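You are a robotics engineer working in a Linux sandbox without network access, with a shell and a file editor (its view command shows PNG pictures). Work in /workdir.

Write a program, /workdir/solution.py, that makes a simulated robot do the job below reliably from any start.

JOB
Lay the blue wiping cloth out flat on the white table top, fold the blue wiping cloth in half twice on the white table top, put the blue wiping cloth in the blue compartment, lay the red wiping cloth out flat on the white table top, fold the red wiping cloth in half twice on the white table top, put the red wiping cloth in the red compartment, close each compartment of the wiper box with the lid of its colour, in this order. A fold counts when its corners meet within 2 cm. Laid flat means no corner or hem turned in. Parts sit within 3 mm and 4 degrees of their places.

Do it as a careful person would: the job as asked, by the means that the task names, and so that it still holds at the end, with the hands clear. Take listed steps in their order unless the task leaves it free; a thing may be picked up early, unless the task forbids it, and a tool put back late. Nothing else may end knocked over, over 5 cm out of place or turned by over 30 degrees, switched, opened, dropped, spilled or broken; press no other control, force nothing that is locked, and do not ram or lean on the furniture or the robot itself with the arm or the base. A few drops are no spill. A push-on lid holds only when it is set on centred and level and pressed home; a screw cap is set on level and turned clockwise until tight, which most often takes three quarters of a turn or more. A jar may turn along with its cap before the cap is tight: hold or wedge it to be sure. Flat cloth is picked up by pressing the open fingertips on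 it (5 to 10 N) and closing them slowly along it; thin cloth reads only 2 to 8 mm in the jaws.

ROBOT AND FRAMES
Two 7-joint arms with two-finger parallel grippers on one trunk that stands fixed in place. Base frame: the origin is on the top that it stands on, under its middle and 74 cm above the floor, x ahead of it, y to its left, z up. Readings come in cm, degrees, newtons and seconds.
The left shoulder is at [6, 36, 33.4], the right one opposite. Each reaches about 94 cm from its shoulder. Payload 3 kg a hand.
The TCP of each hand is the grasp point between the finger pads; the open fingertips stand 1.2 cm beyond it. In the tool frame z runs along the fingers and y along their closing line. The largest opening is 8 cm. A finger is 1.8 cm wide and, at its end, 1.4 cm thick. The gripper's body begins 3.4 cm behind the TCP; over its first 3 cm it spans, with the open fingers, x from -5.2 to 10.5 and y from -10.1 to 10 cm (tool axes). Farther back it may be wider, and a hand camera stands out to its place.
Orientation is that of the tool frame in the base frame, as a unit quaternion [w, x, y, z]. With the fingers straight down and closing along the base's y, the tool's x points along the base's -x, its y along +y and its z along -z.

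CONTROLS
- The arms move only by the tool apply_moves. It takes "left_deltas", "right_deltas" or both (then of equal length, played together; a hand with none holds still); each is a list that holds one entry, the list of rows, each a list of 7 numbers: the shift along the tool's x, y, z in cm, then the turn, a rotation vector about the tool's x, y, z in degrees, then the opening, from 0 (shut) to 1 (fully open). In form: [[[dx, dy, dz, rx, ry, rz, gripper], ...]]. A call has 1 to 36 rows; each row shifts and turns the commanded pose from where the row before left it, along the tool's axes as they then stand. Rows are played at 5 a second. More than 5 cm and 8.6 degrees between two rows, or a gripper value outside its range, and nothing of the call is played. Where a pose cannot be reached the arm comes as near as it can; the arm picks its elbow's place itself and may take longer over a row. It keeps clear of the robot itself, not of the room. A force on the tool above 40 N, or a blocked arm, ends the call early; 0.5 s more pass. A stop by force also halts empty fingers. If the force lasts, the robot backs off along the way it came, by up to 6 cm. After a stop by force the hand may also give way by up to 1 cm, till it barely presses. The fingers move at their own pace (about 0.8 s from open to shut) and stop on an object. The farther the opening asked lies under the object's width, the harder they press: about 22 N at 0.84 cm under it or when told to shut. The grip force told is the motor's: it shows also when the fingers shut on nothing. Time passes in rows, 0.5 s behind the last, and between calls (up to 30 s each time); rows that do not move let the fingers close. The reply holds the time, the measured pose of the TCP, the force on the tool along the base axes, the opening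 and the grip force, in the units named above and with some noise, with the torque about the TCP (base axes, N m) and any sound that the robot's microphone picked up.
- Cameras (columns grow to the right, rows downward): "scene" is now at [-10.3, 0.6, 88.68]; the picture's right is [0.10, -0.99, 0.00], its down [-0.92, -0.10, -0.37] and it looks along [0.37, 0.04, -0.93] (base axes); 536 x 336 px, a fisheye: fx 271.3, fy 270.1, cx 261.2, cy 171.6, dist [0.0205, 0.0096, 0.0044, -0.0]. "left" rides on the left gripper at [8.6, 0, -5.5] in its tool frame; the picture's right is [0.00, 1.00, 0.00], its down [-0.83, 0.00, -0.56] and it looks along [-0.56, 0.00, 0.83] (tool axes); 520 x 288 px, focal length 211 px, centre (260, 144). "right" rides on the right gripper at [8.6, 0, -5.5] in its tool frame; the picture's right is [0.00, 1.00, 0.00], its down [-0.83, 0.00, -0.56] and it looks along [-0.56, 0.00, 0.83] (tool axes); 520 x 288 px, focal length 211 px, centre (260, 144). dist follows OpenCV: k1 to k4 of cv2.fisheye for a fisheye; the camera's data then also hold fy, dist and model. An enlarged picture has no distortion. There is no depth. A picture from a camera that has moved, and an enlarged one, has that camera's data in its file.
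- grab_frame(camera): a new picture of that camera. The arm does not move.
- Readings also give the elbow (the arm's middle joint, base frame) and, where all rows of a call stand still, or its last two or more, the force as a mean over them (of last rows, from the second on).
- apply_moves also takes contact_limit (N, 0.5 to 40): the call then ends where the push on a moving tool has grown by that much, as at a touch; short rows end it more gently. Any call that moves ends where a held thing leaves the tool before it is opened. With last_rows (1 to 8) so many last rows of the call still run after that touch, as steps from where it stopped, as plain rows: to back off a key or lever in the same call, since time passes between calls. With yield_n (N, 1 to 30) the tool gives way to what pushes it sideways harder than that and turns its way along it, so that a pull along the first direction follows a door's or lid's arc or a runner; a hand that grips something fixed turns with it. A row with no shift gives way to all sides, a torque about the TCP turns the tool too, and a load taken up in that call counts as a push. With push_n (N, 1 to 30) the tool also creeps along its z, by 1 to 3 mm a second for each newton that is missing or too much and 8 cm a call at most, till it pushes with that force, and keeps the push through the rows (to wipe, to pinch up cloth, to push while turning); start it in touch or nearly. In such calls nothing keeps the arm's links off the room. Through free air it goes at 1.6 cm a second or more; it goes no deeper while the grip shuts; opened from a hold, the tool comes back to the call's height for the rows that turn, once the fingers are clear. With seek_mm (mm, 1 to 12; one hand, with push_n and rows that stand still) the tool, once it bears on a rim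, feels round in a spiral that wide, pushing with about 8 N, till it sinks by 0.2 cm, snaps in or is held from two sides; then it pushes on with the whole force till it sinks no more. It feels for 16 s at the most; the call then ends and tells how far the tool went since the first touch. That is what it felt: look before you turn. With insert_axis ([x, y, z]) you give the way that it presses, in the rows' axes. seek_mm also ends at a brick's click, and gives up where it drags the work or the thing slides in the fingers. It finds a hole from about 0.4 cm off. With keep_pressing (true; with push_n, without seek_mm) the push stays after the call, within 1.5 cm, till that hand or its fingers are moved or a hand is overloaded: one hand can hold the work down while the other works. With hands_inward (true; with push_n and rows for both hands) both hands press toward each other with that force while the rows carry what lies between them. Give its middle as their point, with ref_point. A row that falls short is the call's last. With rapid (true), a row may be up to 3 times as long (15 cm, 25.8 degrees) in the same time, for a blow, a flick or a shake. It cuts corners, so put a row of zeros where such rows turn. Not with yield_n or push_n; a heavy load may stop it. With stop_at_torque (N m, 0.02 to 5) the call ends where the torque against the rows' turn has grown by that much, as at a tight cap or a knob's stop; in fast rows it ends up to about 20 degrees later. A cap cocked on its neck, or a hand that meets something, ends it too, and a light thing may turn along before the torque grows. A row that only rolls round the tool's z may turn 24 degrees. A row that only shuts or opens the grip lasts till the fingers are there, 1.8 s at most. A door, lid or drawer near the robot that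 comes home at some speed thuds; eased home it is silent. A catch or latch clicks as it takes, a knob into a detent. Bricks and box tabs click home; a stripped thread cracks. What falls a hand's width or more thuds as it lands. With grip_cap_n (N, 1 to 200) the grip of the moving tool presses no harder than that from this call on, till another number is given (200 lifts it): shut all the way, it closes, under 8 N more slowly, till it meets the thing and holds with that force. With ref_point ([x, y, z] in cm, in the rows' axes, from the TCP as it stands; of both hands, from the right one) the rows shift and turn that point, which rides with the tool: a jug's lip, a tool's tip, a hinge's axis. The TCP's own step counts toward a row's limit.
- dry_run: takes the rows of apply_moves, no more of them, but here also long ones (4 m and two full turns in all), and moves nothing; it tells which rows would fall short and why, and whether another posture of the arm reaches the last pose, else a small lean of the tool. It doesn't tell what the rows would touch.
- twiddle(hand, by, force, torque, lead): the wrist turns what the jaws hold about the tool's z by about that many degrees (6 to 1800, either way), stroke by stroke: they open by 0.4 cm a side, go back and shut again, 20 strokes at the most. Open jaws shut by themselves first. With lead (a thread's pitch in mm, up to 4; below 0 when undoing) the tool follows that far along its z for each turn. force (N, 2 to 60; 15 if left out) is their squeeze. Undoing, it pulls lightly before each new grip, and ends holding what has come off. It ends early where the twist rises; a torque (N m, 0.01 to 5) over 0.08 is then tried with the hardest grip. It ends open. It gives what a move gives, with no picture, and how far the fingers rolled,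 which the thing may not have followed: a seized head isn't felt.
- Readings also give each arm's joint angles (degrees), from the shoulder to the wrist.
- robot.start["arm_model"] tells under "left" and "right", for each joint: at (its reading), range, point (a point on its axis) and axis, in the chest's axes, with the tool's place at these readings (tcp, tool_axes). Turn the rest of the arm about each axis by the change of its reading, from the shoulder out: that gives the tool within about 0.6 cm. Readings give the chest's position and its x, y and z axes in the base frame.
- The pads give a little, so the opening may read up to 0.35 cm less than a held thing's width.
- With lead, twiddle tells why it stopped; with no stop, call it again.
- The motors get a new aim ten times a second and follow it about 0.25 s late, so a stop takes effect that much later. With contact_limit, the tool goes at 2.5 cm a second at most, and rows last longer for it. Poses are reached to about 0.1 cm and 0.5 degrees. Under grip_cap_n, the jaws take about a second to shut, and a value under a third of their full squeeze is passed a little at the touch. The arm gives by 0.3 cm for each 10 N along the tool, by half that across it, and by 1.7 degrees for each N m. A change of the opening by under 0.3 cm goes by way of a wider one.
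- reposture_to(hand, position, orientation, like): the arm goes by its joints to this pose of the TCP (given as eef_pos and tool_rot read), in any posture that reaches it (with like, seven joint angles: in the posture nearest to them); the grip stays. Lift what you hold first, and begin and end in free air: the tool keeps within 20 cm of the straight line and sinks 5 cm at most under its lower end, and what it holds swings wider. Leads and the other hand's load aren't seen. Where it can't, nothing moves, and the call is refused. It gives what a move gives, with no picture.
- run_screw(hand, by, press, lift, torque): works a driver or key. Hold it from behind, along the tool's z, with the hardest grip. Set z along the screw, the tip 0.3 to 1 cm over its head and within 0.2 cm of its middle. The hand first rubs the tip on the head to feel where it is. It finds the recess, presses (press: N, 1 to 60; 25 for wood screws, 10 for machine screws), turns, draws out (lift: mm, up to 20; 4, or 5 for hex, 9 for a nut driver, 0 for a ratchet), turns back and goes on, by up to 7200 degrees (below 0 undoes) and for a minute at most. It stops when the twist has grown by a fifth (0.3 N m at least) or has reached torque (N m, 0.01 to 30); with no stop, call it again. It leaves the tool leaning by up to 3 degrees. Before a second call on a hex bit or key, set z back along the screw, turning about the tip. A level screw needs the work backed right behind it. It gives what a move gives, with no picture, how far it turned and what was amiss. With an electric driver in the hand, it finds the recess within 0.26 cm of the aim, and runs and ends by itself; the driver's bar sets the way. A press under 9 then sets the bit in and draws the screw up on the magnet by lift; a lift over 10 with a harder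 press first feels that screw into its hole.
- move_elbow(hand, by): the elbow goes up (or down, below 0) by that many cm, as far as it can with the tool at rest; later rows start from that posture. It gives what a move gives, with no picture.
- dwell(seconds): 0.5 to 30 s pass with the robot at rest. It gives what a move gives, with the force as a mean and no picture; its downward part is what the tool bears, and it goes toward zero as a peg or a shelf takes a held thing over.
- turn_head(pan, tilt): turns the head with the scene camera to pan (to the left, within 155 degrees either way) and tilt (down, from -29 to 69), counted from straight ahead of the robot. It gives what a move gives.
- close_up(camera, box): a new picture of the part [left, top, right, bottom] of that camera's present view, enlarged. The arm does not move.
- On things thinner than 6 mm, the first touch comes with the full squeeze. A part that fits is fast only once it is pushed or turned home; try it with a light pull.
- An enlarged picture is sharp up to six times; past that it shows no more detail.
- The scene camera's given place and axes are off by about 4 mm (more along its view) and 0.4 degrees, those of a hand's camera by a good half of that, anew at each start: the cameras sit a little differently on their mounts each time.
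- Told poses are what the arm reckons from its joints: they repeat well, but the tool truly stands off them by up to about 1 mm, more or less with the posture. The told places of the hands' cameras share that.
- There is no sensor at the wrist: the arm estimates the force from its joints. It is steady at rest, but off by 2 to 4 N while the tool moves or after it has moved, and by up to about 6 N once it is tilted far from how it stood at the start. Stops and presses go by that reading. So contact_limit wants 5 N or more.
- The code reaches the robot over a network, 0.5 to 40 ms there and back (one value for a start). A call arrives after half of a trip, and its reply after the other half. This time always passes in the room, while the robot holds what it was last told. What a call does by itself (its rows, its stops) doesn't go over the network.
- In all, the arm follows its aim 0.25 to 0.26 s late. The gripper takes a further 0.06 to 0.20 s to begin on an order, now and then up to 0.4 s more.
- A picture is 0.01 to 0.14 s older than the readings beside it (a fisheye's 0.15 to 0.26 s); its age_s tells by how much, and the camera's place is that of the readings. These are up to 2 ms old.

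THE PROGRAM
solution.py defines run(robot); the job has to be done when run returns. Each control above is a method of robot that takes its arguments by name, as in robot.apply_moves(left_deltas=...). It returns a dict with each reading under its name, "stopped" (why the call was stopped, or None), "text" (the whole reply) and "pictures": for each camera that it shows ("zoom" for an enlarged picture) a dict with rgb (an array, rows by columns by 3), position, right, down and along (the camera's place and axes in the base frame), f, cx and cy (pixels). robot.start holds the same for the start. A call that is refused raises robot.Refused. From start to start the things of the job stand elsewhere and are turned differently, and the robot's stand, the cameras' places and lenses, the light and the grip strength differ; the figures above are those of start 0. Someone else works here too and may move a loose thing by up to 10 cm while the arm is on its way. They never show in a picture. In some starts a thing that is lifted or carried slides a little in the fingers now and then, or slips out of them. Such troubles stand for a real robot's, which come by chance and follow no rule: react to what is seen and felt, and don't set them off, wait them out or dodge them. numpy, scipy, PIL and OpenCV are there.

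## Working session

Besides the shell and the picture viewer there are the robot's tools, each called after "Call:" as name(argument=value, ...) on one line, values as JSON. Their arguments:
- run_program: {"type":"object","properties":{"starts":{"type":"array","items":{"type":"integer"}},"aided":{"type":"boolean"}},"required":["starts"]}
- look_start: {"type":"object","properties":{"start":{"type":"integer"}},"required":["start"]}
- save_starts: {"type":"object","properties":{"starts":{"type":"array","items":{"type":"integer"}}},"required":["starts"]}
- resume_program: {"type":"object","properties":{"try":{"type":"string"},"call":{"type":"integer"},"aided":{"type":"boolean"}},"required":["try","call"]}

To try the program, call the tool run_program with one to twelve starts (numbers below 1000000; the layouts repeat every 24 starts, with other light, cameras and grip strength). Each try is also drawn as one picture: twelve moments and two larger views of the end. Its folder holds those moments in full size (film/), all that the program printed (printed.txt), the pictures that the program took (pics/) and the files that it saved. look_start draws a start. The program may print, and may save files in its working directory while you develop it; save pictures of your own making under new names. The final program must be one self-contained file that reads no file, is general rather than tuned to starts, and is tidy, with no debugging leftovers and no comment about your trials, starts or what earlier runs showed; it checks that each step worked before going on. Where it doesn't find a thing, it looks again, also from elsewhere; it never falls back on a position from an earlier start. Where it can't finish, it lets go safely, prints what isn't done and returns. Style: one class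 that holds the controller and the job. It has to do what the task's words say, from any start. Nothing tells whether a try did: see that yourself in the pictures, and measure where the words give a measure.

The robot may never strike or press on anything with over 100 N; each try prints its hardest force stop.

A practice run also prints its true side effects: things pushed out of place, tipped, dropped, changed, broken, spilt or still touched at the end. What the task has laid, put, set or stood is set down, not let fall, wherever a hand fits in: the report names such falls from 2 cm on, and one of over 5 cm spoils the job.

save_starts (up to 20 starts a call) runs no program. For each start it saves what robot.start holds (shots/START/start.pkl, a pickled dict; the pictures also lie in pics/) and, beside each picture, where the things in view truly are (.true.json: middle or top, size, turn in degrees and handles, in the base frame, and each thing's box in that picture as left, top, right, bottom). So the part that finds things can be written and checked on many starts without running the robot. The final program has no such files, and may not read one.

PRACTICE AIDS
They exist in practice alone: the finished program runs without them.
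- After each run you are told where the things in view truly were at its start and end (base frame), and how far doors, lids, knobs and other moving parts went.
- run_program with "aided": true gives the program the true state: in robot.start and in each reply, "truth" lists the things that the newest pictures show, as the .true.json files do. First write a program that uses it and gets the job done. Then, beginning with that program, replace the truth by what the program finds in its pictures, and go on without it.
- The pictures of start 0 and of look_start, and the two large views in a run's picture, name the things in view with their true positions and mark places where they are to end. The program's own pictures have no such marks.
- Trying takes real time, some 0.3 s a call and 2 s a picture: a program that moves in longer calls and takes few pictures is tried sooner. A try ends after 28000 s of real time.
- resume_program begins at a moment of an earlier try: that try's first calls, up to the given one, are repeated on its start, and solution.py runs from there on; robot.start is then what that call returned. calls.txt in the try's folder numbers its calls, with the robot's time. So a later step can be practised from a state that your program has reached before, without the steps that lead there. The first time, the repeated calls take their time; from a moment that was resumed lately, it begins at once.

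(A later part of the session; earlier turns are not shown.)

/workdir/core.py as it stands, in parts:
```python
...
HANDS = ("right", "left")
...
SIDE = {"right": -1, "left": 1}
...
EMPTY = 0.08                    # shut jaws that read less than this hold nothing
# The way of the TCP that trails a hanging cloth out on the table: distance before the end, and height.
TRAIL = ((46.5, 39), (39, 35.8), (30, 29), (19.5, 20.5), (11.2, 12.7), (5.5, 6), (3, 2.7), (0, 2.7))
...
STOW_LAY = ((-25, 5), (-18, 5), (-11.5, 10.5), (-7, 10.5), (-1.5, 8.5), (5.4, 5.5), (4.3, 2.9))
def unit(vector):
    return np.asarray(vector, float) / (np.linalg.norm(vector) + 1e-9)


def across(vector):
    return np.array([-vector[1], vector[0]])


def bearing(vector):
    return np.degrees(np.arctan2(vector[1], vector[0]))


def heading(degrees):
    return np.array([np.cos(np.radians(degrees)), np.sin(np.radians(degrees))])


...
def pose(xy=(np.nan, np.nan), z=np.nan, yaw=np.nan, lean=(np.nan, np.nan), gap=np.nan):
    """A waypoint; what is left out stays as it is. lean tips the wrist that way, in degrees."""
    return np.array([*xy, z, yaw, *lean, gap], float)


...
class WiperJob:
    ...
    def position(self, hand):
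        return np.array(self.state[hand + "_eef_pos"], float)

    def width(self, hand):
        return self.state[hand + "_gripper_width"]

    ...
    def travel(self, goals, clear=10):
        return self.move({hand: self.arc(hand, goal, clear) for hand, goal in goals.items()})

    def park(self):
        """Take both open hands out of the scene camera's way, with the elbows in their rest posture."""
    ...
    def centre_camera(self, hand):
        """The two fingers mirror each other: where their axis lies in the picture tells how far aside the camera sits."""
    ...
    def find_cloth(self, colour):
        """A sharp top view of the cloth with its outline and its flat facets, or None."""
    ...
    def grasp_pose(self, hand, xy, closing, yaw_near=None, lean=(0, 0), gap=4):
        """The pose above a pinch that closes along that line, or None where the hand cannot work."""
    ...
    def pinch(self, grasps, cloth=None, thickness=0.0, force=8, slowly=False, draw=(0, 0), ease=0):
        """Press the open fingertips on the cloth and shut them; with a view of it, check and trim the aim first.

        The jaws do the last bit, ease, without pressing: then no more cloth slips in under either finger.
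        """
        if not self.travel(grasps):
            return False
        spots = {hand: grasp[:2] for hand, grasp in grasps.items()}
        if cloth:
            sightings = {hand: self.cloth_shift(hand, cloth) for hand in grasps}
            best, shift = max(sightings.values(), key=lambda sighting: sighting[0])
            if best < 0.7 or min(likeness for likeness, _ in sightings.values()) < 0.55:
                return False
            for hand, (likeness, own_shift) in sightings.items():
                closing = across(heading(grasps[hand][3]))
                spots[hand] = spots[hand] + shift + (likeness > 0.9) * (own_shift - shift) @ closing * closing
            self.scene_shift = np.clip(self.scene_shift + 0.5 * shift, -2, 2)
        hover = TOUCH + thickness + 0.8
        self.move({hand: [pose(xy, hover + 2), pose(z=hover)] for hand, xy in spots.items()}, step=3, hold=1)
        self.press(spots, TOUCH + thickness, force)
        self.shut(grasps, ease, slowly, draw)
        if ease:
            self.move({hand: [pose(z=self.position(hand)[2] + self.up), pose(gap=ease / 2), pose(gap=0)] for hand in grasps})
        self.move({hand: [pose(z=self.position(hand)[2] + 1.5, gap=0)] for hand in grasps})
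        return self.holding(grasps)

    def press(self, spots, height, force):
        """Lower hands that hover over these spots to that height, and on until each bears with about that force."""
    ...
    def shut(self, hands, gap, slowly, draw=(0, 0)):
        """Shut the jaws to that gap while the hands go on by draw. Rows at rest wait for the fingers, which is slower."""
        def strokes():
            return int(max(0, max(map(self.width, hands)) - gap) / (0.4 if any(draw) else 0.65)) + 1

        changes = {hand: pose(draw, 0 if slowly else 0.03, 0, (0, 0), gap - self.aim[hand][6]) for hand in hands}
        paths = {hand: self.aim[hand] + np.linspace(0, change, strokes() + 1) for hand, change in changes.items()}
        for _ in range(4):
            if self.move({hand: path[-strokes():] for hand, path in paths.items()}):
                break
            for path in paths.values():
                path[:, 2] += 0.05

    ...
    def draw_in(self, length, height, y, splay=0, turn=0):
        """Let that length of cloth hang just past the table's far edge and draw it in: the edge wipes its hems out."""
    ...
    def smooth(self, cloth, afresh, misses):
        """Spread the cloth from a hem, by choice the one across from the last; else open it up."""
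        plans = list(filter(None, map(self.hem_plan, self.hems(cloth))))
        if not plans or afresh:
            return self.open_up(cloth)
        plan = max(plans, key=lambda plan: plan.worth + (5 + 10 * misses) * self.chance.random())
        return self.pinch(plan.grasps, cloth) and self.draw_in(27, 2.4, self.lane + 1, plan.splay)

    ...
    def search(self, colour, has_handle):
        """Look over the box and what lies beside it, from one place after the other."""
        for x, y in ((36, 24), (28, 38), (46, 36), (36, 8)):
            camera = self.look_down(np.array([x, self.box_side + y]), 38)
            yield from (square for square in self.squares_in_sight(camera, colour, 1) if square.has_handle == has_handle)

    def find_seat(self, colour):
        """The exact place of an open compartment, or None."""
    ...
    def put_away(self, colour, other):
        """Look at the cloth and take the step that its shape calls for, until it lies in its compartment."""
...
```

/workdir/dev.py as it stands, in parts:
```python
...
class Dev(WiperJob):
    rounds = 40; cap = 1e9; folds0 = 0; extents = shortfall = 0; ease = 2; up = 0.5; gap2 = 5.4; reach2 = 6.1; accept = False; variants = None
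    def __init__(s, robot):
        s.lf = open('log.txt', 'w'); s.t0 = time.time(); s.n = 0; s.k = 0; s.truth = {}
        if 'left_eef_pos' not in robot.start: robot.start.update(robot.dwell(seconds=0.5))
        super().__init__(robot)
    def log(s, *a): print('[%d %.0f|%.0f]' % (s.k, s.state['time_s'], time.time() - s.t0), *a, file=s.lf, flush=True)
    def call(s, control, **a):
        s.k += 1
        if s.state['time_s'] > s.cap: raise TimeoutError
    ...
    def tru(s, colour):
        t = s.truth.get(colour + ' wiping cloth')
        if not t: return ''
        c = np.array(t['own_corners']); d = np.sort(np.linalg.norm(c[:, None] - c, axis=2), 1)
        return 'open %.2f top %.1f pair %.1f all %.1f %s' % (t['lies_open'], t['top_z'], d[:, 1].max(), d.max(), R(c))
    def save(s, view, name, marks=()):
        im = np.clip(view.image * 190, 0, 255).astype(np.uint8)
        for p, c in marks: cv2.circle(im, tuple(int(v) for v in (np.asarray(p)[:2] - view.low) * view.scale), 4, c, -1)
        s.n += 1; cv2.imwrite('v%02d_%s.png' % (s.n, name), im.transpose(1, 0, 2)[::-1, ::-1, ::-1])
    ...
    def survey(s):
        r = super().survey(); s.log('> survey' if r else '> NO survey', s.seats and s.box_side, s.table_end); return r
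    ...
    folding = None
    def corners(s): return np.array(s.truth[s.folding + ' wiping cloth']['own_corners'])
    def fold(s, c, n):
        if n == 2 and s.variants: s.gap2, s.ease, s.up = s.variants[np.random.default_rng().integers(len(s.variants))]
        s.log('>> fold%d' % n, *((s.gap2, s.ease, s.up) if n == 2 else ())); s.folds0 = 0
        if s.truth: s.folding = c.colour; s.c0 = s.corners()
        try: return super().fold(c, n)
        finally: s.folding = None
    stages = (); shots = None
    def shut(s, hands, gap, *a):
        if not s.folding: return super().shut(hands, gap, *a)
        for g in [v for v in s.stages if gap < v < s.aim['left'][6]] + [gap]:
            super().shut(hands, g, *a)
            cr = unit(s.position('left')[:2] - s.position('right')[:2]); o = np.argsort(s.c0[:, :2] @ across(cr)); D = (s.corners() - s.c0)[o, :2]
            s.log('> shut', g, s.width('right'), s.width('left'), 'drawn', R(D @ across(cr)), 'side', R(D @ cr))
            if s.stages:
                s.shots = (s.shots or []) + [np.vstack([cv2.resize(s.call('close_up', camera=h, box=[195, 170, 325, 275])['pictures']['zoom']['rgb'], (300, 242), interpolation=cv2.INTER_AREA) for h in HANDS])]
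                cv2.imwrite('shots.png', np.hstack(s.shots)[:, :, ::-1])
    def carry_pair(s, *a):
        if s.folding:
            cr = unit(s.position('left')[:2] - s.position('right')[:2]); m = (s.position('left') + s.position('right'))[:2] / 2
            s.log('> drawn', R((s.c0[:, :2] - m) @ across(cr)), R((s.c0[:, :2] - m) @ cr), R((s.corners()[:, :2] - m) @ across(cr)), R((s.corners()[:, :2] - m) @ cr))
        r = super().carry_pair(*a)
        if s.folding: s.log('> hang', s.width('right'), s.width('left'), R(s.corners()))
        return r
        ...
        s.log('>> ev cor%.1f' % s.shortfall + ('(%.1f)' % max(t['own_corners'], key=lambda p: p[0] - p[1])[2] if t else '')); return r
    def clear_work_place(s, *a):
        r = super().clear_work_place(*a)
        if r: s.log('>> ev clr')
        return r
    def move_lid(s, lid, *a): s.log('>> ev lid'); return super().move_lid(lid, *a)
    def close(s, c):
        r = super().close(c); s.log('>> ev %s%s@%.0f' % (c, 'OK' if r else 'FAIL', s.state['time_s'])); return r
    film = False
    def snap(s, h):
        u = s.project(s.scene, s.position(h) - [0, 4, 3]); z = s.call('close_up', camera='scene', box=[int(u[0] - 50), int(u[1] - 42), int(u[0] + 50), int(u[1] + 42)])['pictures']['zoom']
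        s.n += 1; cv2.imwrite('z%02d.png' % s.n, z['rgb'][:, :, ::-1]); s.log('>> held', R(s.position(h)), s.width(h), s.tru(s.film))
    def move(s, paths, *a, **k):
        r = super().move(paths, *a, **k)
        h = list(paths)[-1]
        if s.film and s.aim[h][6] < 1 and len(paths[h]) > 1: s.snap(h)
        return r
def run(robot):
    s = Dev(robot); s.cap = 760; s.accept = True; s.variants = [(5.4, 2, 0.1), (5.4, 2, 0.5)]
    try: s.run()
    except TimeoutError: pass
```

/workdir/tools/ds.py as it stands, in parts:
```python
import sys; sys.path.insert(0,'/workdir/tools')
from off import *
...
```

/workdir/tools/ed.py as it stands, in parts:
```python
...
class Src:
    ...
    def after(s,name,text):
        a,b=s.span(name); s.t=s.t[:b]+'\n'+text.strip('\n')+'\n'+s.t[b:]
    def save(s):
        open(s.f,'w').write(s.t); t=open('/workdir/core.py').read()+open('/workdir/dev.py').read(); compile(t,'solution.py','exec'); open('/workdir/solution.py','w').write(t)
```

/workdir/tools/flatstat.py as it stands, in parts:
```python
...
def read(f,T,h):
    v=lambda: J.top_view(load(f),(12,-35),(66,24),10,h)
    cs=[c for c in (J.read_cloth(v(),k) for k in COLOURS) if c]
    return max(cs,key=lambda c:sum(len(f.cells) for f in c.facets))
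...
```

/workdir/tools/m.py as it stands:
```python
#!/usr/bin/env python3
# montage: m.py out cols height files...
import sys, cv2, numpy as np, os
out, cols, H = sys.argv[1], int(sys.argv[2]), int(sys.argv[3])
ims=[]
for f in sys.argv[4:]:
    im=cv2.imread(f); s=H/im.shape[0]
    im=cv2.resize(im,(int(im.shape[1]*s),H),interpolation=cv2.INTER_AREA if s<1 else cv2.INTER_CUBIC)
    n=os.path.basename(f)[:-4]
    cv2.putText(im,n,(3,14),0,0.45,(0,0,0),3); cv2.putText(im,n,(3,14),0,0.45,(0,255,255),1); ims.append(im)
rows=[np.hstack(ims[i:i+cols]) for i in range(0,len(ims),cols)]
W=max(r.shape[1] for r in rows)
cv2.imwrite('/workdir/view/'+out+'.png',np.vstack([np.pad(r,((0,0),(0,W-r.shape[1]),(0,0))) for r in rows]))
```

```bash
cd /workdir && cat > tools/stowstat.py <<'EOF'
import sys,glob,re,json,numpy as np
R=lambda x:str(np.round(np.array(x,float),1).tolist()).replace(' ','')
def xy(c): return np.linalg.norm(c[:,None,:2]-c[:,:2],axis=2).max()
for d in sorted(sum((glob.glob(f'/workdir/runs/{r}_*') for r in sys.argv[1:]),[])):
    L=open(d+'/log.txt').read().split('\n')
    for i,l in enumerate(L):
        if '>> pad' not in l: continue
        t=l.split(); c=np.array(json.loads(t[-1])); o=[d.split('start')[1]+'@'+t[0][1:],t[4][0],t[5],'xy%.1f/%s'%(xy(c),t[-2])]
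        if xy(c)>6: print(*o); continue
        for m in L[i+1:]:
            t=m.split()
            if '>> pinch' in m: o+=[t[-1]]
            if '>> see' in m: break
            if '>> inbox' in m:
                c=np.array(json.loads(t[-1])); b=c[0,0]>42; x=xy(c); c[:,:2]-=[48.3 if b else 28.7,34 if '1002' in d or int(d.split('start')[1])%24==18 else 39]
                o+=['BR'[1-b],t[4][0],t[5],'xy%.1f/%s'%(x,t[-2]),R(c)]; break
        print(*o)
EOF
python3 tools/stowstat.py 051; f(){ ls runs/051_start$1/v*_$2*.png | sed -n ${3}p; }; python3 tools/m.py a 6 300 $(f 1009 pad 1) $(f 1002 pad 2) $(f 1022 pad 2) $(f 1014 pad 1) $(f 1002 pad 1) $(f 1018 pad 1) $(f 1009 box 1) $(f 1002 box 2) $(f 1022 box 2) $(f 1014 box 1) $(f 1002 box 1) $(f 1010 box 1)
```

```text
1002@171 T [7.8,7.4,7.4,8.4] xy3.7/3.8 w0.41 B T [7.9,8.8] xy1.3/1.7 [[7.0,-6.2,1.6],[6.8,-6.5,1.6],[7.2,-6.6,0.7],[7.7,-5.5,0.5]]
1002@346 T [7.3,8.2,8.8,7.1] xy3.7/3.8 w0.58 R F 0.0 xy8.1/8.7 [[5.3,-8.4,4.5],[3.5,-9.0,5.0],[9.1,-3.2,1.7],[6.6,-8.3,2.4]]
1009@108 T [7.3,7.7,8.4,7.1] xy2.0/2.0 w0.38 B F [9.5,10.3] xy3.7/3.8 [[6.8,-6.5,1.1],[7.0,-6.4,0.5],[9.0,-4.2,0.5],[6.6,-7.0,1.2]]
1009@234 T [7.5,7.2,7.4,7.2] xy1.2/1.2 w0.31 R T [8.1,8.6] xy1.5/1.8 [[8.4,-6.4,0.5],[7.6,-5.8,1.6],[7.4,-7.3,0.7],[7.8,-7.1,0.6]]
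1010@132 F [7.3,8.8,10.7,8.0] xy9.7/9.7
1010@254 T [7.8,7.6,8.1,8.1] xy4.4/4.4 w0.34 R T [9.1,10.0] xy4.1/4.1 [[5.6,-7.5,0.6],[8.5,-4.6,1.1],[8.6,-4.9,0.5],[5.6,-6.2,1.0]]
1012@107 T [7.3,7.6,7.8,7.4] xy2.0/2.0 w0.30 B T [9.0,9.2] xy1.8/1.9 [[5.9,-8.0,0.7],[6.4,-7.6,0.6],[6.7,-7.4,0.5],[6.5,-6.3,1.3]]
1012@306 F [7.0,10.6,12.4,7.4] xy11.3/11.4
1013@135 T [7.2,7.5,7.3,7.3] xy1.3/1.3 w0.42 B T [9.0,9.8] xy1.6/1.7 [[7.5,-6.7,0.9],[6.2,-5.7,1.3],[7.7,-6.1,0.5],[7.4,-6.2,0.6]]
1013@336 F [7.2,10.1,11.1,7.2] xy10.0/10.1
1014@145 T [7.3,7.2,7.3,7.3] xy1.1/2.0 w0.37 B T [8.9,9.4] xy2.2/2.7 [[7.6,-5.1,2.4],[6.8,-6.9,1.9],[7.0,-7.2,0.9],[7.0,-6.9,0.5]]
1014@264 T [7.1,8.2,8.2,7.4] xy1.8/1.8 w0.31 R T [9.1,8.9] xy1.6/1.6 [[6.7,-7.9,1.5],[6.8,-7.5,1.2],[7.2,-7.3,0.5],[6.8,-6.3,1.3]]
1016@171 F [7.4,8.6,10.4,7.6] xy8.5/8.5
1016@271 F [7.4,8.4,10.4,8.0] xy8.5/8.5
1018@106 T [7.5,9.0,8.5,7.1] xy3.5/3.5 w0.00
1018@123 T [7.6,9.1,8.5,7.0] xy3.6/3.6 w0.00
1018@140 T [7.5,9.1,8.6,7.0] xy3.5/3.6 w0.00
1018@305 F [6.0,10.4,13.7,7.0] xy11.4/11.4
1019@114 T [7.4,8.0,8.7,7.1] xy3.0/3.0 w0.42 B T [8.3,9.8] xy1.8/1.8 [[7.2,-6.0,0.7],[6.1,-7.3,0.9],[6.1,-7.4,1.1],[6.2,-5.6,1.3]]
1019@220 T [7.7,8.2,8.2,7.4] xy2.5/2.5 w0.36 R T [9.0,9.4] xy1.8/1.8 [[5.7,-8.3,1.1],[5.7,-8.1,0.8],[6.3,-7.9,0.5],[6.3,-6.6,1.1]]
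1021@233 F [7.2,8.2,10.7,8.2] xy9.1/9.1
1021@357 T [7.2,7.3,7.2,7.8] xy2.7/2.7 w0.81
1022@148 T [7.4,8.1,7.3,7.2] xy1.2/1.9 w0.32 B T [9.0,9.4] xy1.9/2.2 [[7.9,-5.5,1.8],[7.2,-6.9,2.1],[7.2,-7.3,0.8],[7.6,-6.7,0.6]]
1022@256 F [7.1,7.5,9.2,7.9] xy2.8/2.8 w0.23 R F [10.4,8.2] xy3.1/3.9 [[6.0,-9.1,3.1],[6.2,-8.3,1.3],[7.5,-6.4,0.8],[7.5,-8.7,0.8]]
1023@108 F [7.1,9.7,11.5,7.3] xy8.8/8.8
1023@323 F [7.1,9.6,11.4,7.2] xy8.3/8.3
```

View /workdir/view/a.png

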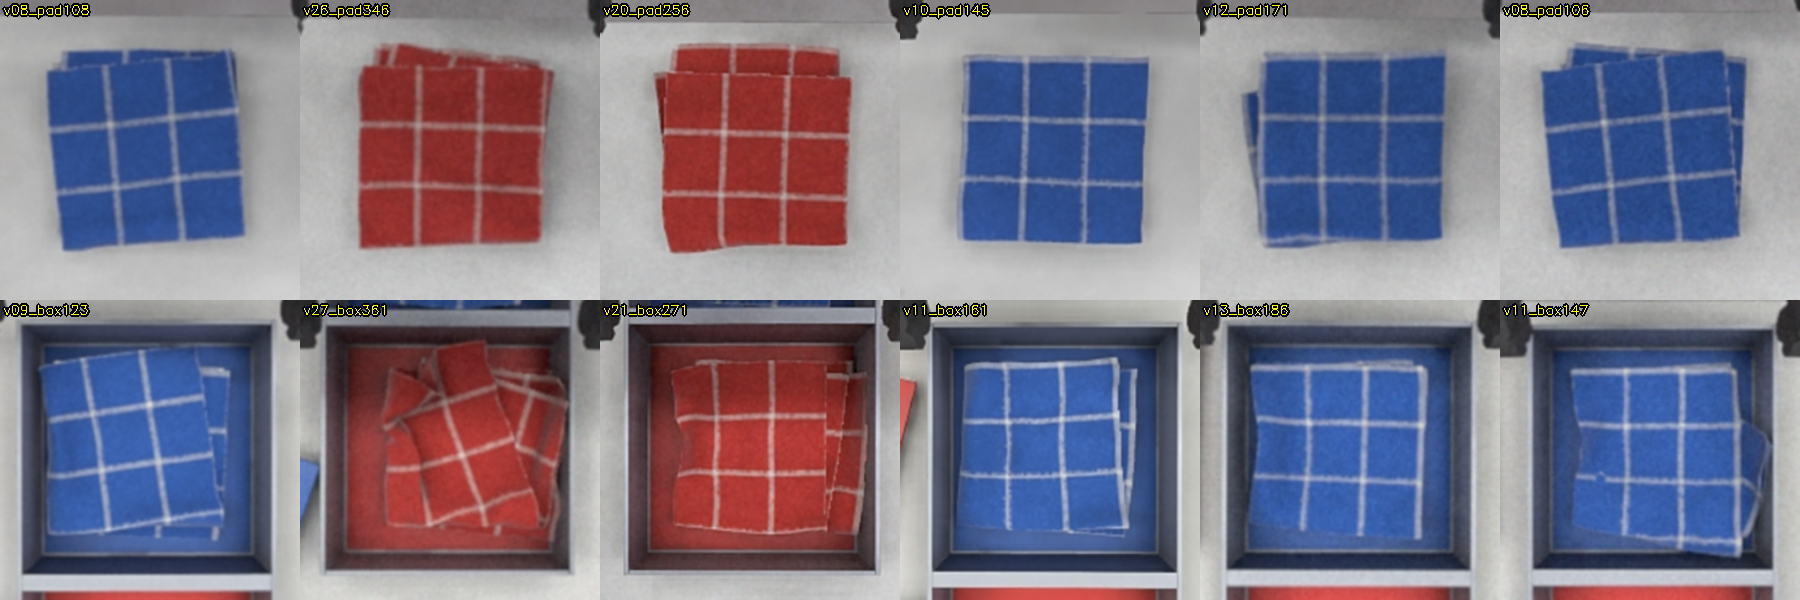

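```bash
cd /workdir && python3 - <<'EOF'
import sys; sys.path.insert(0,'tools'); from ed import *
s=Src()
s.rep('''        if ease:
            self.move({hand: [pose(z=self.position(hand)[2] + self.up), pose(gap=ease / 2), pose(gap=0)] for hand in grasps})
''','''        if ease:
            self.shut_rising(grasps)
''')
s.after('shut','''
    def shut_rising(self, hands):
        """Rise while the jaws finish shutting: a tall pleat leans, and would else jam crosswise between them."""
        goals = {hand: np.r_[self.aim[hand][:2], self.position(hand)[2] + self.up, self.aim[hand][3:6], 0] for hand in hands}
        for attempt in range(3):
            if attempt:
                self.move({hand: [pose(gap=2.1), pose(z=goal[2] - 0.8)] for hand, goal in goals.items()})
            self.move({hand: np.linspace(self.aim[hand], goal, 7)[1:] for hand, goal in goals.items()}, hold=1)
            goals = {hand: goal + pose((0, 0), 0.2, 0, (0, 0), 0) for hand, goal in goals.items() if self.width(hand) > JAMMED}
            if not goals:
                break
''')
s.rep("# The way of the TCP that trails","JAMMED = 0.6                    # and more than this, a pleat that lies crosswise\n# The way of the TCP that trails")
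s.rep("        for _ in range(4):\n            if self.move({hand: path[-strokes():]","        for _ in range(7):\n            if self.move({hand: path[-strokes():]")
s.rep("self.draw_in(27, 2.4, self.lane + 1, plan.splay)","self.draw_in(27, 2.4, self.lane + 3.5, plan.splay)")
s.save()
d=Src('/workdir/dev.py')
d.rep("up = 0.5;","up = 0.8;")
a=d.t.index("    stages = (); shots = None"); b=d.t.index("    def carry_pair(s, *a):")
d.t=d.t[:a]+'''    filming = False; shots = ()
    def shot(s, hands):
        if not s.filming: return
        s.shots += tuple(cv2.resize(s.call('close_up', camera=h, box=[175, 150, 345, 280])['pictures']['zoom']['rgb'], (300, 230), interpolation=cv2.INTER_AREA) for h in hands)
        L = list(s.shots) + [s.shots[0] * 0] * (-len(s.shots) % 6)
        cv2.imwrite('shots.png', np.vstack([np.hstack(L[i:i + 6]) for i in range(0, len(L), 6)])[:, :, ::-1])
    rising = False
    def drawn(s, name):
        cr = unit(s.position('left')[:2] - s.position('right')[:2]); o = np.argsort(s.c0[:, :2] @ across(cr)); D = (s.corners() - s.c0)[o, :2]
        s.log('> shut', name, s.width('right'), s.width('left'), 'drawn', R(D @ across(cr)), 'side', R(D @ cr)); s.shot(HANDS)
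    def shut_rising(s, hands):
        if s.folding: s.drawn('tent')
        s.rising = True; super().shut_rising(hands); s.rising = False
'''+d.t[b:]
a=d.t.index("    film = False"); b=d.t.index("def run(robot)")
d.t=d.t[:a]+'''    def move(s, paths, *a, **k):
        r = super().move(paths, *a, **k)
        if s.rising and all(s.aim[h][6] < 1 for h in paths):
            if s.folding: s.drawn('rise')
            if max(map(s.width, paths)) > JAMMED: s.log('>> ev jam')
        return r
'''+d.t[b:]
d.save()
EOF
cat > tools/exp_stow.py <<'EOF'
class Exp(Dev):
    def stow(s, pad):
        P = dict(bite=6.2, gap=4.8, draw=2.4, along=False, F=8, tilt=0, lay=STOW_LAY, back=0, parts=3, rise=0); P.update(PARAMS); s.log('>> P', P)
        col = pad.view.colour; seat, spine = s.find_seat(col), pad.spine
        C = lambda: np.array(s.truth[col + ' wiping cloth']['own_corners']); o = np.argsort(-C()[:, 2]); ex = 90 * P['along']
        def rep(n):
            s.shot(['left']); c = C()[o]; d = heading(s.aim['left'][3] + 90 + ex); c[:, :2] = (c[:, :2] - c[:, :2].mean(0)) @ np.transpose([d, across(d)])
            s.log('>>', n, s.width('left'), 'z', s.position('left')[2], 'xy %.1f' % np.linalg.norm(c[:, None, :2] - c[:, :2], axis=2).max(), R(c))
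        g = pose(pad.middle + P['bite'] * spine, 10, bearing(-across(spine)) - ex, P['tilt'] * spine, P['gap'])
        s.travel({'left': g}); s.move({'left': [pose(z=4.6), pose(z=2.6)]}, step=3, hold=1); s.press({'left': g[:2]}, 1.8, P['F']); rep('pressed')
        end = 2.0 if P['rise'] else 0
        for k in range(1, P['parts'] + 1):
            s.shut(['left'], P['gap'] + (end - P['gap']) * k / P['parts'], False, -P['draw'] * spine / P['parts']); rep('shut')
        if P['rise']: s.up = P['rise']; s.shut_rising(['left']); rep('risen')
        s.move({'left': [pose(z=s.position('left')[2] + 1.5)]})
        way = across(heading(seat.angle))
        path = [pose(pad.middle + 4.5 * heading(yaw + 90) + 8 * share * way, 5, yaw - ex, (0, 0)) for share, yaw in np.linspace((0, g[3] + ex), (1, seat.angle), 5)]
        s.move({'left': path}, step=1.6); rep('turned')
        lay = [pose(seat.middle + a * way, z) for a, z in P['lay']]
        s.move({'left': lay[:3]}, step=1.6); rep('high'); s.move({'left': lay[3:]}, step=1.6); rep('laid')
        s.move({'left': [pose(gap=2.5), pose()]}); rep('open')
        if P['back']:
            s.move({'left': [pose(z=4.5), pose(seat.middle + P['at'] * way), pose(z=3.2)]}, step=1.5, hold=1); s.press({'left': s.aim['left'][:2]}, 2.4, 3); rep('touch')
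            for _ in range(2): s.move({'left': [pose(s.aim['left'][:2] - P['back'] / 2 * way)]}, step=0.3); rep('back')
        s.move({'left': [pose(z=12)]}, step=1.5); rep('up'); return True
def run(robot):
    s = Exp(robot); s.park(); s.survey(); s.filming = True
    for h in HANDS: s.centre_camera(h)
    s.folds0 = 1; s.rounds = 2; s.accept = True; s.smooth = lambda *a: 0; s.put_away('blue', None)
EOF
sed "s/PARAMS/dict(back=2.0,at=2)/" tools/exp_stow.py | python3 tools/setrun.py; cat > tools/setrun.py <<'EOF'
import sys; sys.path.insert(0,'/workdir/tools'); from ed import *
d=Src('/workdir/dev.py'); d.t=d.t[:d.t.index('class Exp' if 'class Exp' in d.t else 'def run(robot)')]+sys.stdin.read(); d.save()
EOF
```

```text
(no output)
```

Call:
resume_program(try="040_start3", call=97, aided=true)

```text
start 3: the program ran to its end; ended at 283 s after 65 calls; force stops 0; side effects: none; picture: runs/052_start3/film.png
truly, at the start (base frame, cm): blue wiping cloth middle [48.5, -15.3, 1.8], its own corners [[47.1, -16.9, 0.1], [41.3, -9.3, 3.0], [44.9, -18.1, 5.2], [58.4, -21.1, 0.1]], 25% lying open; white table top top [19.5, 11.0, 0.0], turned 90.0 degrees; blue compartment top [48.3, 39.0, 0.4], turned 90.0 degrees; red wiping cloth middle [22.5, -16.7, 1.5], its own corners [[23.2, -27.4, 0.1], [26.2, -18.1, 0.1], [31.3, -6.5, 0.1], [14.7, -11.4, 0.1]], 32% lying open; red compartment top [28.7, 39.0, 0.4], turned 90.0 degrees; blue lid middle [14.7, 65.6, 1.8], turned 129.0 degrees; red lid middle [48.7, 61.6, 1.8], turned 94.0 degrees
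truly, at the end (base frame, cm): blue wiping cloth middle [48.2, 39.0, 0.9], its own corners [[53.9, 30.9, 1.2], [54.1, 31.9, 1.7], [55.2, 31.8, 0.5], [54.2, 31.2, 0.7]], 26% lying open; white table top top [19.5, 11.0, 0.0], turned 90.0 degrees; blue compartment top [48.3, 39.0, 0.4], turned 90.0 degrees; red wiping cloth middle [47.6, -47.1, 2.2], its own corners [[45.8, -52.2, 0.1], [52.6, -44.9, 0.1], [56.3, -51.2, 0.5], [48.3, -45.9, 0.2]], 19% lying open; red compartment top [28.7, 39.0, 0.4], turned 90.0 degrees; blue lid middle [14.7, 65.6, 1.8], turned 129.0 degrees; red lid middle [48.7, 61.6, 1.8], turned 94.0 degrees; wiper box middle [38.5, 39.0, 2.5], turned 90.0 degrees
```

```bash
cd /workdir; grep '> ' runs/052_start3/log.txt | tail -n +7 | cut -c1-170
```

```text
[13 217|32] > shut tent 2.01 2.01 drawn [1.6,1.5,-1.9,-1.9] side [0.0,-0.0,0.6,0.6]
[16 219|41] > shut rise 0.36 0.45 drawn [2.5,3.0,-2.4,-3.2] side [0.6,1.0,0.6,1.0]
[19 220|44] >> pinch True r [36,-8,41] w0.36 l [45,0,-139] w0.45
[19 220|44] > drawn [-14.9,-14.8,14.9,14.6] [6.5,6.6,6.6,6.6] [-12.0,-11.2,11.3,11.8] [7.2,7.7,7.7,7.3]
[20 224|55] > hang 0.36 0.42 [[67.6,2.7,1.7],[68.9,3.9,3.6],[66.2,3.7,3.2],[66.3,2.6,2.0]]
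[26 239|80] > survey 27.2 62.0
[27 239|81] >> see v02 area 203 [9] (3, 3) lack 0.9 exc 0.8 open 0.27 top 2.5 pair 1.0 all 2.1 [[58.4,3.1,0.5],[57.2,4.0,0.9],[56.9,3.5,0.1],[58.3,2.4,0.1]]
[29 243|85] >> pad True [7.2,8.1,7.9,7.1] open 0.27 top 2.5 pair 1.0 all 2.1 [[58.4,3.1,0.5],[57.2,4.0,0.9],[56.9,3.5,0.1],[58.3,2.4,0.1]]
[29 243|85] >> P {'bite': 6.2, 'gap': 4.8, 'draw': 2.4, 'along': False, 'F': 8, 'tilt': 0, 'lay': ((-25, 5), (-18, 5), (-11.5, 10.5), (-7, 10.5), (-1.5, 8.5), (5.4, 5.5),
[31 246|87] >> seat [48.25,38.85,0.1,18.31] wiper box [38.5,39.0,2.5] yaw 90.0 tilt 0
[38 256|101] >> pressed 4.8 z 1.52 xy 1.9 [[0.4,-0.8,0.9],[-0.7,0.2,0.5],[0.8,-0.3,0.1],[-0.5,0.9,0.1]]
[40 257|105] >> shut 3.15 z 1.53 xy 1.9 [[0.4,-0.8,0.8],[-0.7,0.1,0.5],[0.8,-0.3,0.1],[-0.5,0.9,0.1]]
[42 258|109] >> shut 1.44 z 1.55 xy 2.0 [[0.5,-0.8,0.8],[-0.7,0.2,0.5],[0.8,-0.3,0.1],[-0.6,0.9,0.1]]
[44 260|114] >> shut 0.42 z 1.58 xy 2.2 [[0.7,-0.8,0.8],[-0.8,0.1,0.5],[0.8,-0.3,0.1],[-0.7,0.9,0.1]]
[47 264|135] >> turned 0.39 z 5.21 xy 2.4 [[1.0,-0.7,0.8],[-0.9,0.0,0.4],[0.8,-0.2,0.1],[-0.9,0.8,0.1]]
[49 268|150] >> high 0.39 z 10.84 xy 2.0 [[0.7,-0.6,0.6],[-0.7,0.2,0.4],[0.7,-0.4,0.1],[-0.6,0.9,0.1]]
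[51 271|164] >> laid 0.39 z 3.31 xy 1.5 [[0.9,0.1,1.7],[-0.6,0.5,1.2],[0.2,-0.8,0.5],[-0.4,0.2,0.7]]
[53 272|168] >> open 2.49 z 3.29 xy 1.5 [[0.9,0.1,1.7],[-0.6,0.5,1.3],[0.2,-0.8,0.5],[-0.4,0.2,0.7]]
[57 276|181] >> touch 2.46 z 2.63 xy 1.6 [[0.9,0.1,1.7],[-0.7,0.5,1.2],[0.1,-0.8,0.5],[-0.4,0.2,0.7]]
[59 278|187] >> back 2.52 z 2.49 xy 1.5 [[0.9,0.1,1.7],[-0.6,0.5,1.2],[0.1,-0.8,0.5],[-0.3,0.2,0.7]]
[61 279|194] >> back 2.52 z 2.55 xy 1.5 [[0.5,0.3,1.7],[-0.5,0.4,1.1],[0.3,-0.8,0.5],[-0.2,0.2,0.7]]
[63 281|200] >> up 2.49 z 11.91 xy 1.6 [[0.5,0.2,1.7],[-0.5,0.5,1.2],[0.3,-0.9,0.5],[-0.2,0.2,0.7]]
[65 283|203] >> seat [48.24,38.88,0.02,18.33] wiper box [38.5,39.0,2.5] yaw 90.0 tilt 0
[65 283|203] >> inbox True [8.3,9.2] open 0.26 top 2.6 pair 1.2 all 1.7 [[53.9,30.9,1.2],[54.1,31.9,1.7],[55.2,31.8,0.5],[54.2,31.2,0.7]]
```

View /workdir/runs/052_start3/shots.png

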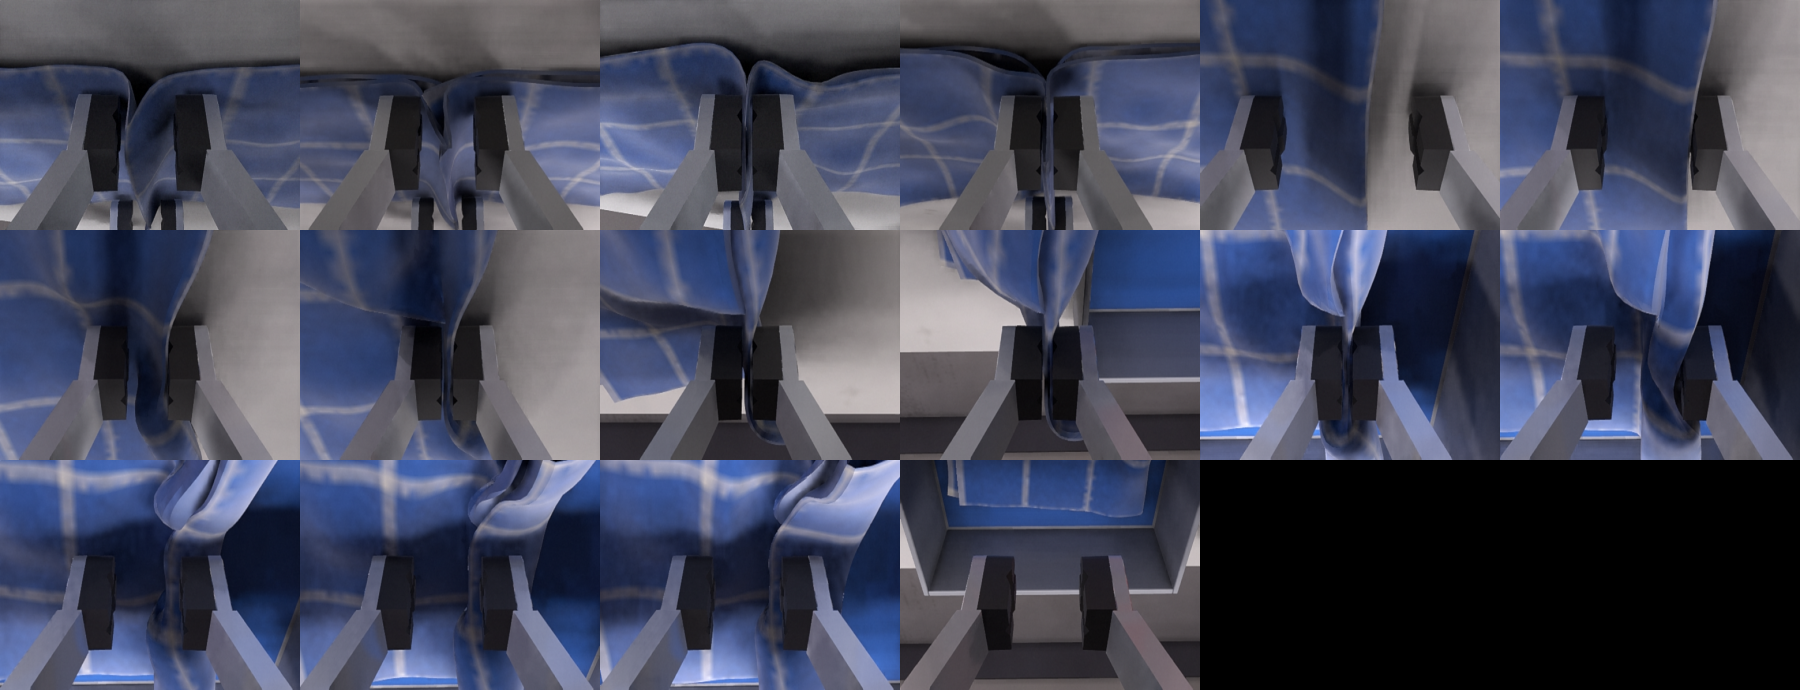

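```bash
cd /workdir && cat > tools/hang.py <<'EOF'
import sys,glob,re,json,numpy as np
R=lambda x:str(np.round(np.array(x,float),1).tolist()).replace(' ','')
rows=[]
for d in sorted(sum((glob.glob(f'/workdir/runs/{r}_*') for r in sys.argv[2:]),[])):
    L=open(d+'/log.txt').read().split('\n')
    for i,l in enumerate(L):
        if '>> fold'+sys.argv[1] not in l: continue
        o=[d.split('/')[-1].replace('start','')+'@'+l.split()[0][1:],'/'.join(l.split()[4:])]; P={}; a=None
        c0=np.array(json.loads([m for m in L[:i] if '>> see' in m][-1].split()[-1]))
        for m in L[i+1:]:
            t=m.split()
            if ' app ' in m: P[t[3]]=np.array(json.loads(t[4]))
            if '> ev jam' in m: o+=['JAM']
            if '> drawn' in m: side=np.array(json.loads(t[4])); order=np.lexsort((-c0[:,2],side>0)) if sys.argv[1]=='2' else np.lexsort((c0[:,1],side>0))
            if '> hang' in m:
                c=np.array(json.loads(t[-1]))[order]; near=[min(P.values(),key=lambda p:abs(p[1]-q[1])) if sys.argv[1]=='1' else P['l'] for q in c]
                o+=[t[4],t[5],'in',R(14.9-np.hypot(*(c-near)[:,[0,2]].T)),'y',R((c-near)[:,1])]
            if '>> see' in m:
                c=np.array(json.loads(t[-1]))[order]; c[:,:2]-=c[:,:2].mean(0); a=np.linalg.norm(c[:,None,:2]-c[:,:2],axis=2).max()
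                if sys.argv[1]=='2': o+=['xy %.1f'%a,'x',R(c[:,0]),'y',R(c[:,1]),'z',R(c[:,2])]
                else: a=float(re.search(r'pair (\S+)',m)[1]); o+=[str(a)]
                break
        if a is not None: rows.append((a,' '.join(o)))
for w,r in sorted(rows): print(r)
EOF
python3 tools/hang.py 2 051 052 049 044; python3 tools/hang.py 1 051 | awk 'NR%3==0'
```

```text
051_1014@126 5.4/2/0.1 0.28 0.28 in [1.0,0.6,1.1,-0.1] y [1.8,1.5,1.8,1.9] xy 1.1 x [0.0,0.4,-0.7,0.3] y [-0.2,-0.0,0.2,0.0] z [1.9,1.0,0.1,0.4]
051_1022@129 5.4/2/0.1 0.4 0.25 in [0.7,0.2,0.8,-0.1] y [1.0,0.1,-0.8,-0.7] xy 1.2 x [-0.1,0.5,-0.6,0.1] y [0.5,0.2,-0.2,-0.6] z [1.7,1.3,0.1,0.2]
051_1009@215 5.4/2/0.5 0.38 0.45 in [0.4,-0.3,0.2,-0.3] y [0.6,0.9,1.7,1.1] xy 1.2 x [-0.1,0.3,-0.5,0.3] y [0.0,-0.4,0.5,-0.2] z [0.9,0.3,0.1,0.1]
051_1013@116 5.4/2/0.5 0.35 0.3 in [0.6,-0.3,0.1,0.3] y [1.6,1.3,0.7,0.7] xy 1.3 x [0.2,0.7,-0.6,-0.3] y [0.1,0.1,-0.0,-0.2] z [0.5,0.4,0.1,0.2]
051_1014@245 5.4/2/0.5 0.31 0.34 in [1.3,-0.6,0.2,-0.1] y [1.3,0.7,0.4,0.1] xy 1.8 x [-0.9,0.8,-0.2,0.4] y [0.6,0.1,-0.1,-0.5] z [0.4,0.6,0.1,0.4]
044_3@6  0.33 0.48 in [0.8,-0.1,1.7,0.0] y [0.9,0.4,2.4,0.9] xy 1.9 x [0.1,0.5,-0.9,0.5] y [-0.2,-0.5,0.8,-0.2] z [1.1,0.8,0.1,0.1]
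052_3@6 5.4/2/0.8 0.36 0.42 in [1.6,-0.0,1.6,0.4] y [1.8,0.6,1.6,0.5] xy 1.9 x [-0.5,0.7,-0.8,0.6] y [0.8,-0.1,0.2,-0.8] z [0.9,0.5,0.1,0.1]
049_3@6 5.4/2/6.1 0.33 0.54 in [0.5,-0.1,1.1,0.1] y [1.1,0.9,2.1,1.0] xy 1.9 x [0.2,0.4,-1.1,0.5] y [-0.2,-0.3,0.8,-0.3] z [1.1,0.7,0.1,0.1]
051_1012@88 5.4/2/0.1 0.37 0.26 in [1.4,-0.5,0.5,0.8] y [1.9,1.1,1.7,1.5] xy 2.0 x [0.0,1.1,-0.7,-0.5] y [-0.2,-0.5,0.3,0.2] z [0.8,0.1,0.1,0.2]
051_1009@89 5.4/2/0.1 0.42 0.81 in [2.1,-0.2,0.5,0.1] y [2.8,1.0,1.8,0.9] xy 2.0 x [-0.6,1.0,-0.4,0.0] y [0.5,-0.7,0.3,-0.0] z [0.4,0.3,0.1,0.4]
051_1019@201 5.4/2/0.5 0.46 0.34 in [1.3,-0.4,1.2,1.1] y [1.4,0.8,0.8,-0.2] xy 2.5 x [-0.1,1.4,-1.1,-0.2] y [0.7,0.3,-0.0,-0.9] z [0.3,0.1,0.1,0.1]
051_1021@338 5.4/2/0.5 0.38 0.34 in [0.2,-0.5,1.5,-0.6] y [0.4,0.4,1.5,0.6] xy 2.7 x [0.3,0.8,-1.6,0.6] y [-0.2,-0.5,0.8,-0.0] z [0.6,0.2,0.2,0.1]
051_1022@234 5.4/2/0.5 0.32 0.3 in [1.1,0.9,0.7,-1.5] y [0.8,0.3,1.1,0.5] xy 2.8 x [-0.6,-0.5,-0.6,1.8] y [-0.0,-0.2,0.9,-0.5] z [0.7,0.5,0.6,0.2]
051_1019@95 5.4/2/0.5 0.23 0.76 in [2.3,-0.7,0.9,-0.7] y [2.3,0.9,1.8,0.8] xy 3.0 x [-1.5,0.9,-0.4,1.0] y [0.9,-0.3,0.1,-0.8] z [0.5,0.7,0.2,0.6]
051_1018@87 5.4/2/0.1 0.37 0.34 in [1.5,1.7,0.2,-1.7] y [3.0,2.9,1.2,0.4] xy 3.5 x [-0.6,-1.0,-0.1,1.7] y [1.0,0.9,-0.5,-1.3] z [0.4,0.1,0.1,0.4]
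051_1002@152 5.4/2/0.1 0.34 0.48 in [0.5,0.0,2.9,-0.4] y [1.1,0.7,2.9,1.0] xy 3.7 x [0.5,0.9,-2.3,0.9] y [-0.3,-0.6,1.3,-0.4] z [0.9,0.9,0.2,0.1]
051_1002@327 5.4/2/0.1 1.16 0.27 in [1.1,-0.9,0.9,-1.3] y [0.3,-2.0,0.0,-0.8] xy 3.7 x [-0.8,1.2,-1.5,1.2] y [0.7,-1.6,1.0,-0.1] z [1.0,0.4,0.9,0.6]
051_1010@235 5.4/2/0.1 0.38 0.96 in [0.2,-1.4,2.0,1.4] y [0.4,-0.6,1.9,1.8] xy 4.4 x [0.8,1.9,-1.5,-1.1] y [-0.8,-1.5,1.3,1.1] z [0.3,0.1,0.1,0.7]
051_1023@304 5.4/2/0.1 0.35 1.08 in [1.5,-3.6,0.2,-3.4] y [1.9,-6.4,0.3,-5.9] xy 8.3 x [-2.6,2.2,-1.6,2.1] y [3.6,-2.8,2.4,-3.2] z [0.1,0.3,0.1,-0.8]
051_1016@152 5.4/2/0.5 0.27 1.05 in [0.4,-3.1,2.0,-3.3] y [1.2,-5.8,1.5,-4.5] xy 8.5 x [-1.4,2.2,-2.9,2.2] y [2.8,-3.3,3.5,-2.9] z [0.8,0.3,0.1,0.1]
051_1016@252 5.4/2/0.1 0.33 1.02 in [0.4,-3.3,2.1,-2.9] y [0.1,-4.8,2.4,-3.0] xy 8.5 x [-1.3,2.3,-3.2,2.1] y [2.0,-3.0,3.5,-2.4] z [0.1,0.4,0.1,0.1]
051_1023@88 5.4/2/0.5 0.43 1.11 in [1.9,-3.8,-0.1,-3.7] y [1.7,-6.7,0.8,-6.6] xy 8.8 x [-3.2,2.4,-1.5,2.4] y [3.5,-2.9,2.8,-3.3] z [0.4,-0.1,0.1,-0.2]
051_1021@214 5.4/2/0.5 0.33 0.97 in [0.5,-2.8,1.4,-3.3] y [-0.3,-4.8,1.9,-5.1] xy 9.1 x [-1.7,2.0,-2.6,2.2] y [2.1,-3.4,4.4,-3.2] z [0.3,0.3,0.3,0.1]
051_1010@113 5.4/2/0.1 0.29 1.01 in [0.2,-3.2,1.8,-3.6] y [0.6,-4.8,1.9,-5.5] xy 9.7 x [-1.4,2.4,-3.3,2.3] y [2.8,-3.2,4.1,-3.8] z [0.1,0.5,0.1,0.1]
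051_1013@317 5.4/2/0.5 0.38 0.75 in [2.7,-3.8,-0.0,-3.8] y [2.2,-5.1,0.4,-6.0] xy 10.0 x [-3.5,2.2,-1.4,2.8] y [3.5,-1.9,2.6,-4.3] z [1.3,1.0,0.1,0.1]
051_1012@286 5.4/2/0.1 0.33 0.85 in [2.3,-4.1,0.5,-4.1] y [2.1,-6.0,2.0,-6.9] xy 11.3 x [-4.0,2.9,-2.1,3.1] y [4.1,-3.3,4.0,-4.7] z [1.0,0.5,0.1,-0.3]
051_1018@286 5.4/2/0.1 0.28 0.28 in [2.2,-3.2,0.5,-5.9] y [2.0,-5.8,1.5,-6.9] xy 11.4 x [-3.6,2.0,-2.6,4.1] y [4.1,-4.0,4.1,-4.3] z [0.3,0.6,1.1,-0.5]
051_1010@214  0.22 0.24 in [0.6,0.5,0.5,0.7] y [-1.7,1.4,-1.7,1.3] 0.3
051_1022@217  0.25 0.23 in [0.3,0.7,0.5,0.7] y [-1.6,1.8,-1.2,1.6] 0.4
051_1021@321  0.23 0.23 in [0.3,0.6,0.3,0.2] y [-2.1,0.7,-1.8,1.2] 0.5
051_1022@112  0.25 0.25 in [0.4,0.4,0.4,0.7] y [-1.5,1.3,-0.9,1.7] 0.6
051_1023@71  0.24 0.27 in [0.7,0.2,0.5,0.3] y [-1.0,2.1,-1.7,1.7] 0.8
051_1014@228  0.22 0.22 in [0.5,0.4,0.4,0.5] y [-1.5,1.4,-2.0,0.6] 0.9
051_1018@269  0.25 0.25 in [0.3,0.5,0.7,0.3] y [-1.3,1.0,-1.0,1.9] 1.0
051_1016@135  0.24 0.24 in [0.3,1.0,0.7,0.6] y [-1.6,1.1,-1.4,1.6] 2.2
```

```bash
cd /workdir && cat > tools/exp_g.py <<'EOF'
class Exp(Dev):
    floor = 0
    def play(s, tracks, options):
        for t in tracks.values(): t[:, 6] = np.maximum(t[:, 6], s.floor)
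        return super().play(tracks, options)
def run(robot):
    s = Exp(robot); s.filming = True; s.park(); s.survey(); col = 'blue'; c = s.find_cloth(col); rng = np.random.default_rng()
    P = dict(gap=5.4, reach=6.1, F=10, splay=16, floor=0, steps=[(2, None), (0, .8)], end=False); P.update(PARAMS); s.log('>> P', P)
    s.folding = col; s.c0 = c0 = s.corners(); crease = heading(41.3); L = across(crease); mid = np.array([41.1, -2.9]) + rng.uniform(-.12, .12, 2); splay = P['splay']
    order = np.lexsort((-c0[:, 2], (c0[:, :2] - mid) @ L > 0))
    g = {h: s.grasp_pose(h, mid + P['reach'] * SIDE[h] * crease, L, bearing(crease) - 90 - 90 * SIDE[h], splay * SIDE[h] * crease, P['gap']) for h in HANDS}
    s.travel(g); s.move({h: [pose(z=4.4), pose(z=2.4)] for h in HANDS}, step=3, hold=1)
    s.press({h: g[h][:2] for h in HANDS}, 1.6, P['F']); z0 = {h: s.position(h)[2] for h in HANDS}; s.floor = P['floor']
    for gap, up in P['steps']:
        if up is None: s.shut(HANDS, gap, True)
        else:
            n = max(2, int(abs(s.aim['left'][6] - gap) / 0.33))
            s.move({h: np.linspace(s.aim[h], np.r_[s.aim[h][:2], z0[h] + up, s.aim[h][3:6], gap], n + 1)[1:] for h in HANDS})
        s.drawn('%s/%s' % (gap, up))
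    s.carry_pair(pose((46, -4), 16.5, 0, (0, 0), 0), splay); c = s.corners()[order] - s.position('left')
    s.log('>> in', s.width('right'), s.width('left'), R(14.9 - np.hypot(c[:, 0], c[:, 2])), 'y', R(c[:, 1]))
EOF
sed "s/PARAMS/dict(floor=0.28,steps=[(2,None),(1.0,.6),(0.6,.7),(0.28,.7)])/" tools/exp_g.py | python3 tools/setrun.py
```

```text
(no output)
```

Call:
resume_program(try="040_start3", call=97, aided=true)

```text
start 3: the program ran to its end; ended at 227 s after 21 calls; force stops 0; side effects: wiper blue is still touched; picture: runs/053_start3/film.png
truly, at the start (base frame, cm): blue wiping cloth middle [48.5, -15.3, 1.8], its own corners [[47.1, -16.9, 0.1], [41.3, -9.3, 3.0], [44.9, -18.1, 5.2], [58.4, -21.1, 0.1]], 25% lying open; white table top top [19.5, 11.0, 0.0], turned 90.0 degrees; blue compartment top [48.3, 39.0, 0.4], turned 90.0 degrees; red wiping cloth middle [22.5, -16.7, 1.5], its own corners [[23.2, -27.4, 0.1], [26.2, -18.1, 0.1], [31.3, -6.5, 0.1], [14.7, -11.4, 0.1]], 32% lying open; red compartment top [28.7, 39.0, 0.4], turned 90.0 degrees; blue lid middle [14.7, 65.6, 1.8], turned 129.0 degrees; red lid middle [48.7, 61.6, 1.8], turned 94.0 degrees
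truly, at the end (base frame, cm): blue wiping cloth middle [46.2, -4.0, 8.8], its own corners [[47.1, 2.9, 1.5], [48.3, 3.2, 2.3], [45.2, 2.0, 1.6], [45.9, 2.0, 1.5]], 8% lying open; white table top top [19.5, 11.0, 0.0], turned 90.0 degrees; blue compartment top [48.3, 39.0, 0.4], turned 90.0 degrees; red wiping cloth middle [47.6, -47.1, 2.2], its own corners [[45.8, -52.2, 0.1], [52.6, -44.9, 0.1], [56.3, -51.2, 0.5], [48.3, -45.9, 0.2]], 19% lying open; red compartment top [28.7, 39.0, 0.4], turned 90.0 degrees; blue lid middle [14.7, 65.6, 1.8], turned 129.0 degrees; red lid middle [48.7, 61.6, 1.8], turned 94.0 degrees; wiper box middle [38.5, 39.0, 2.5], turned 90.0 degrees
```

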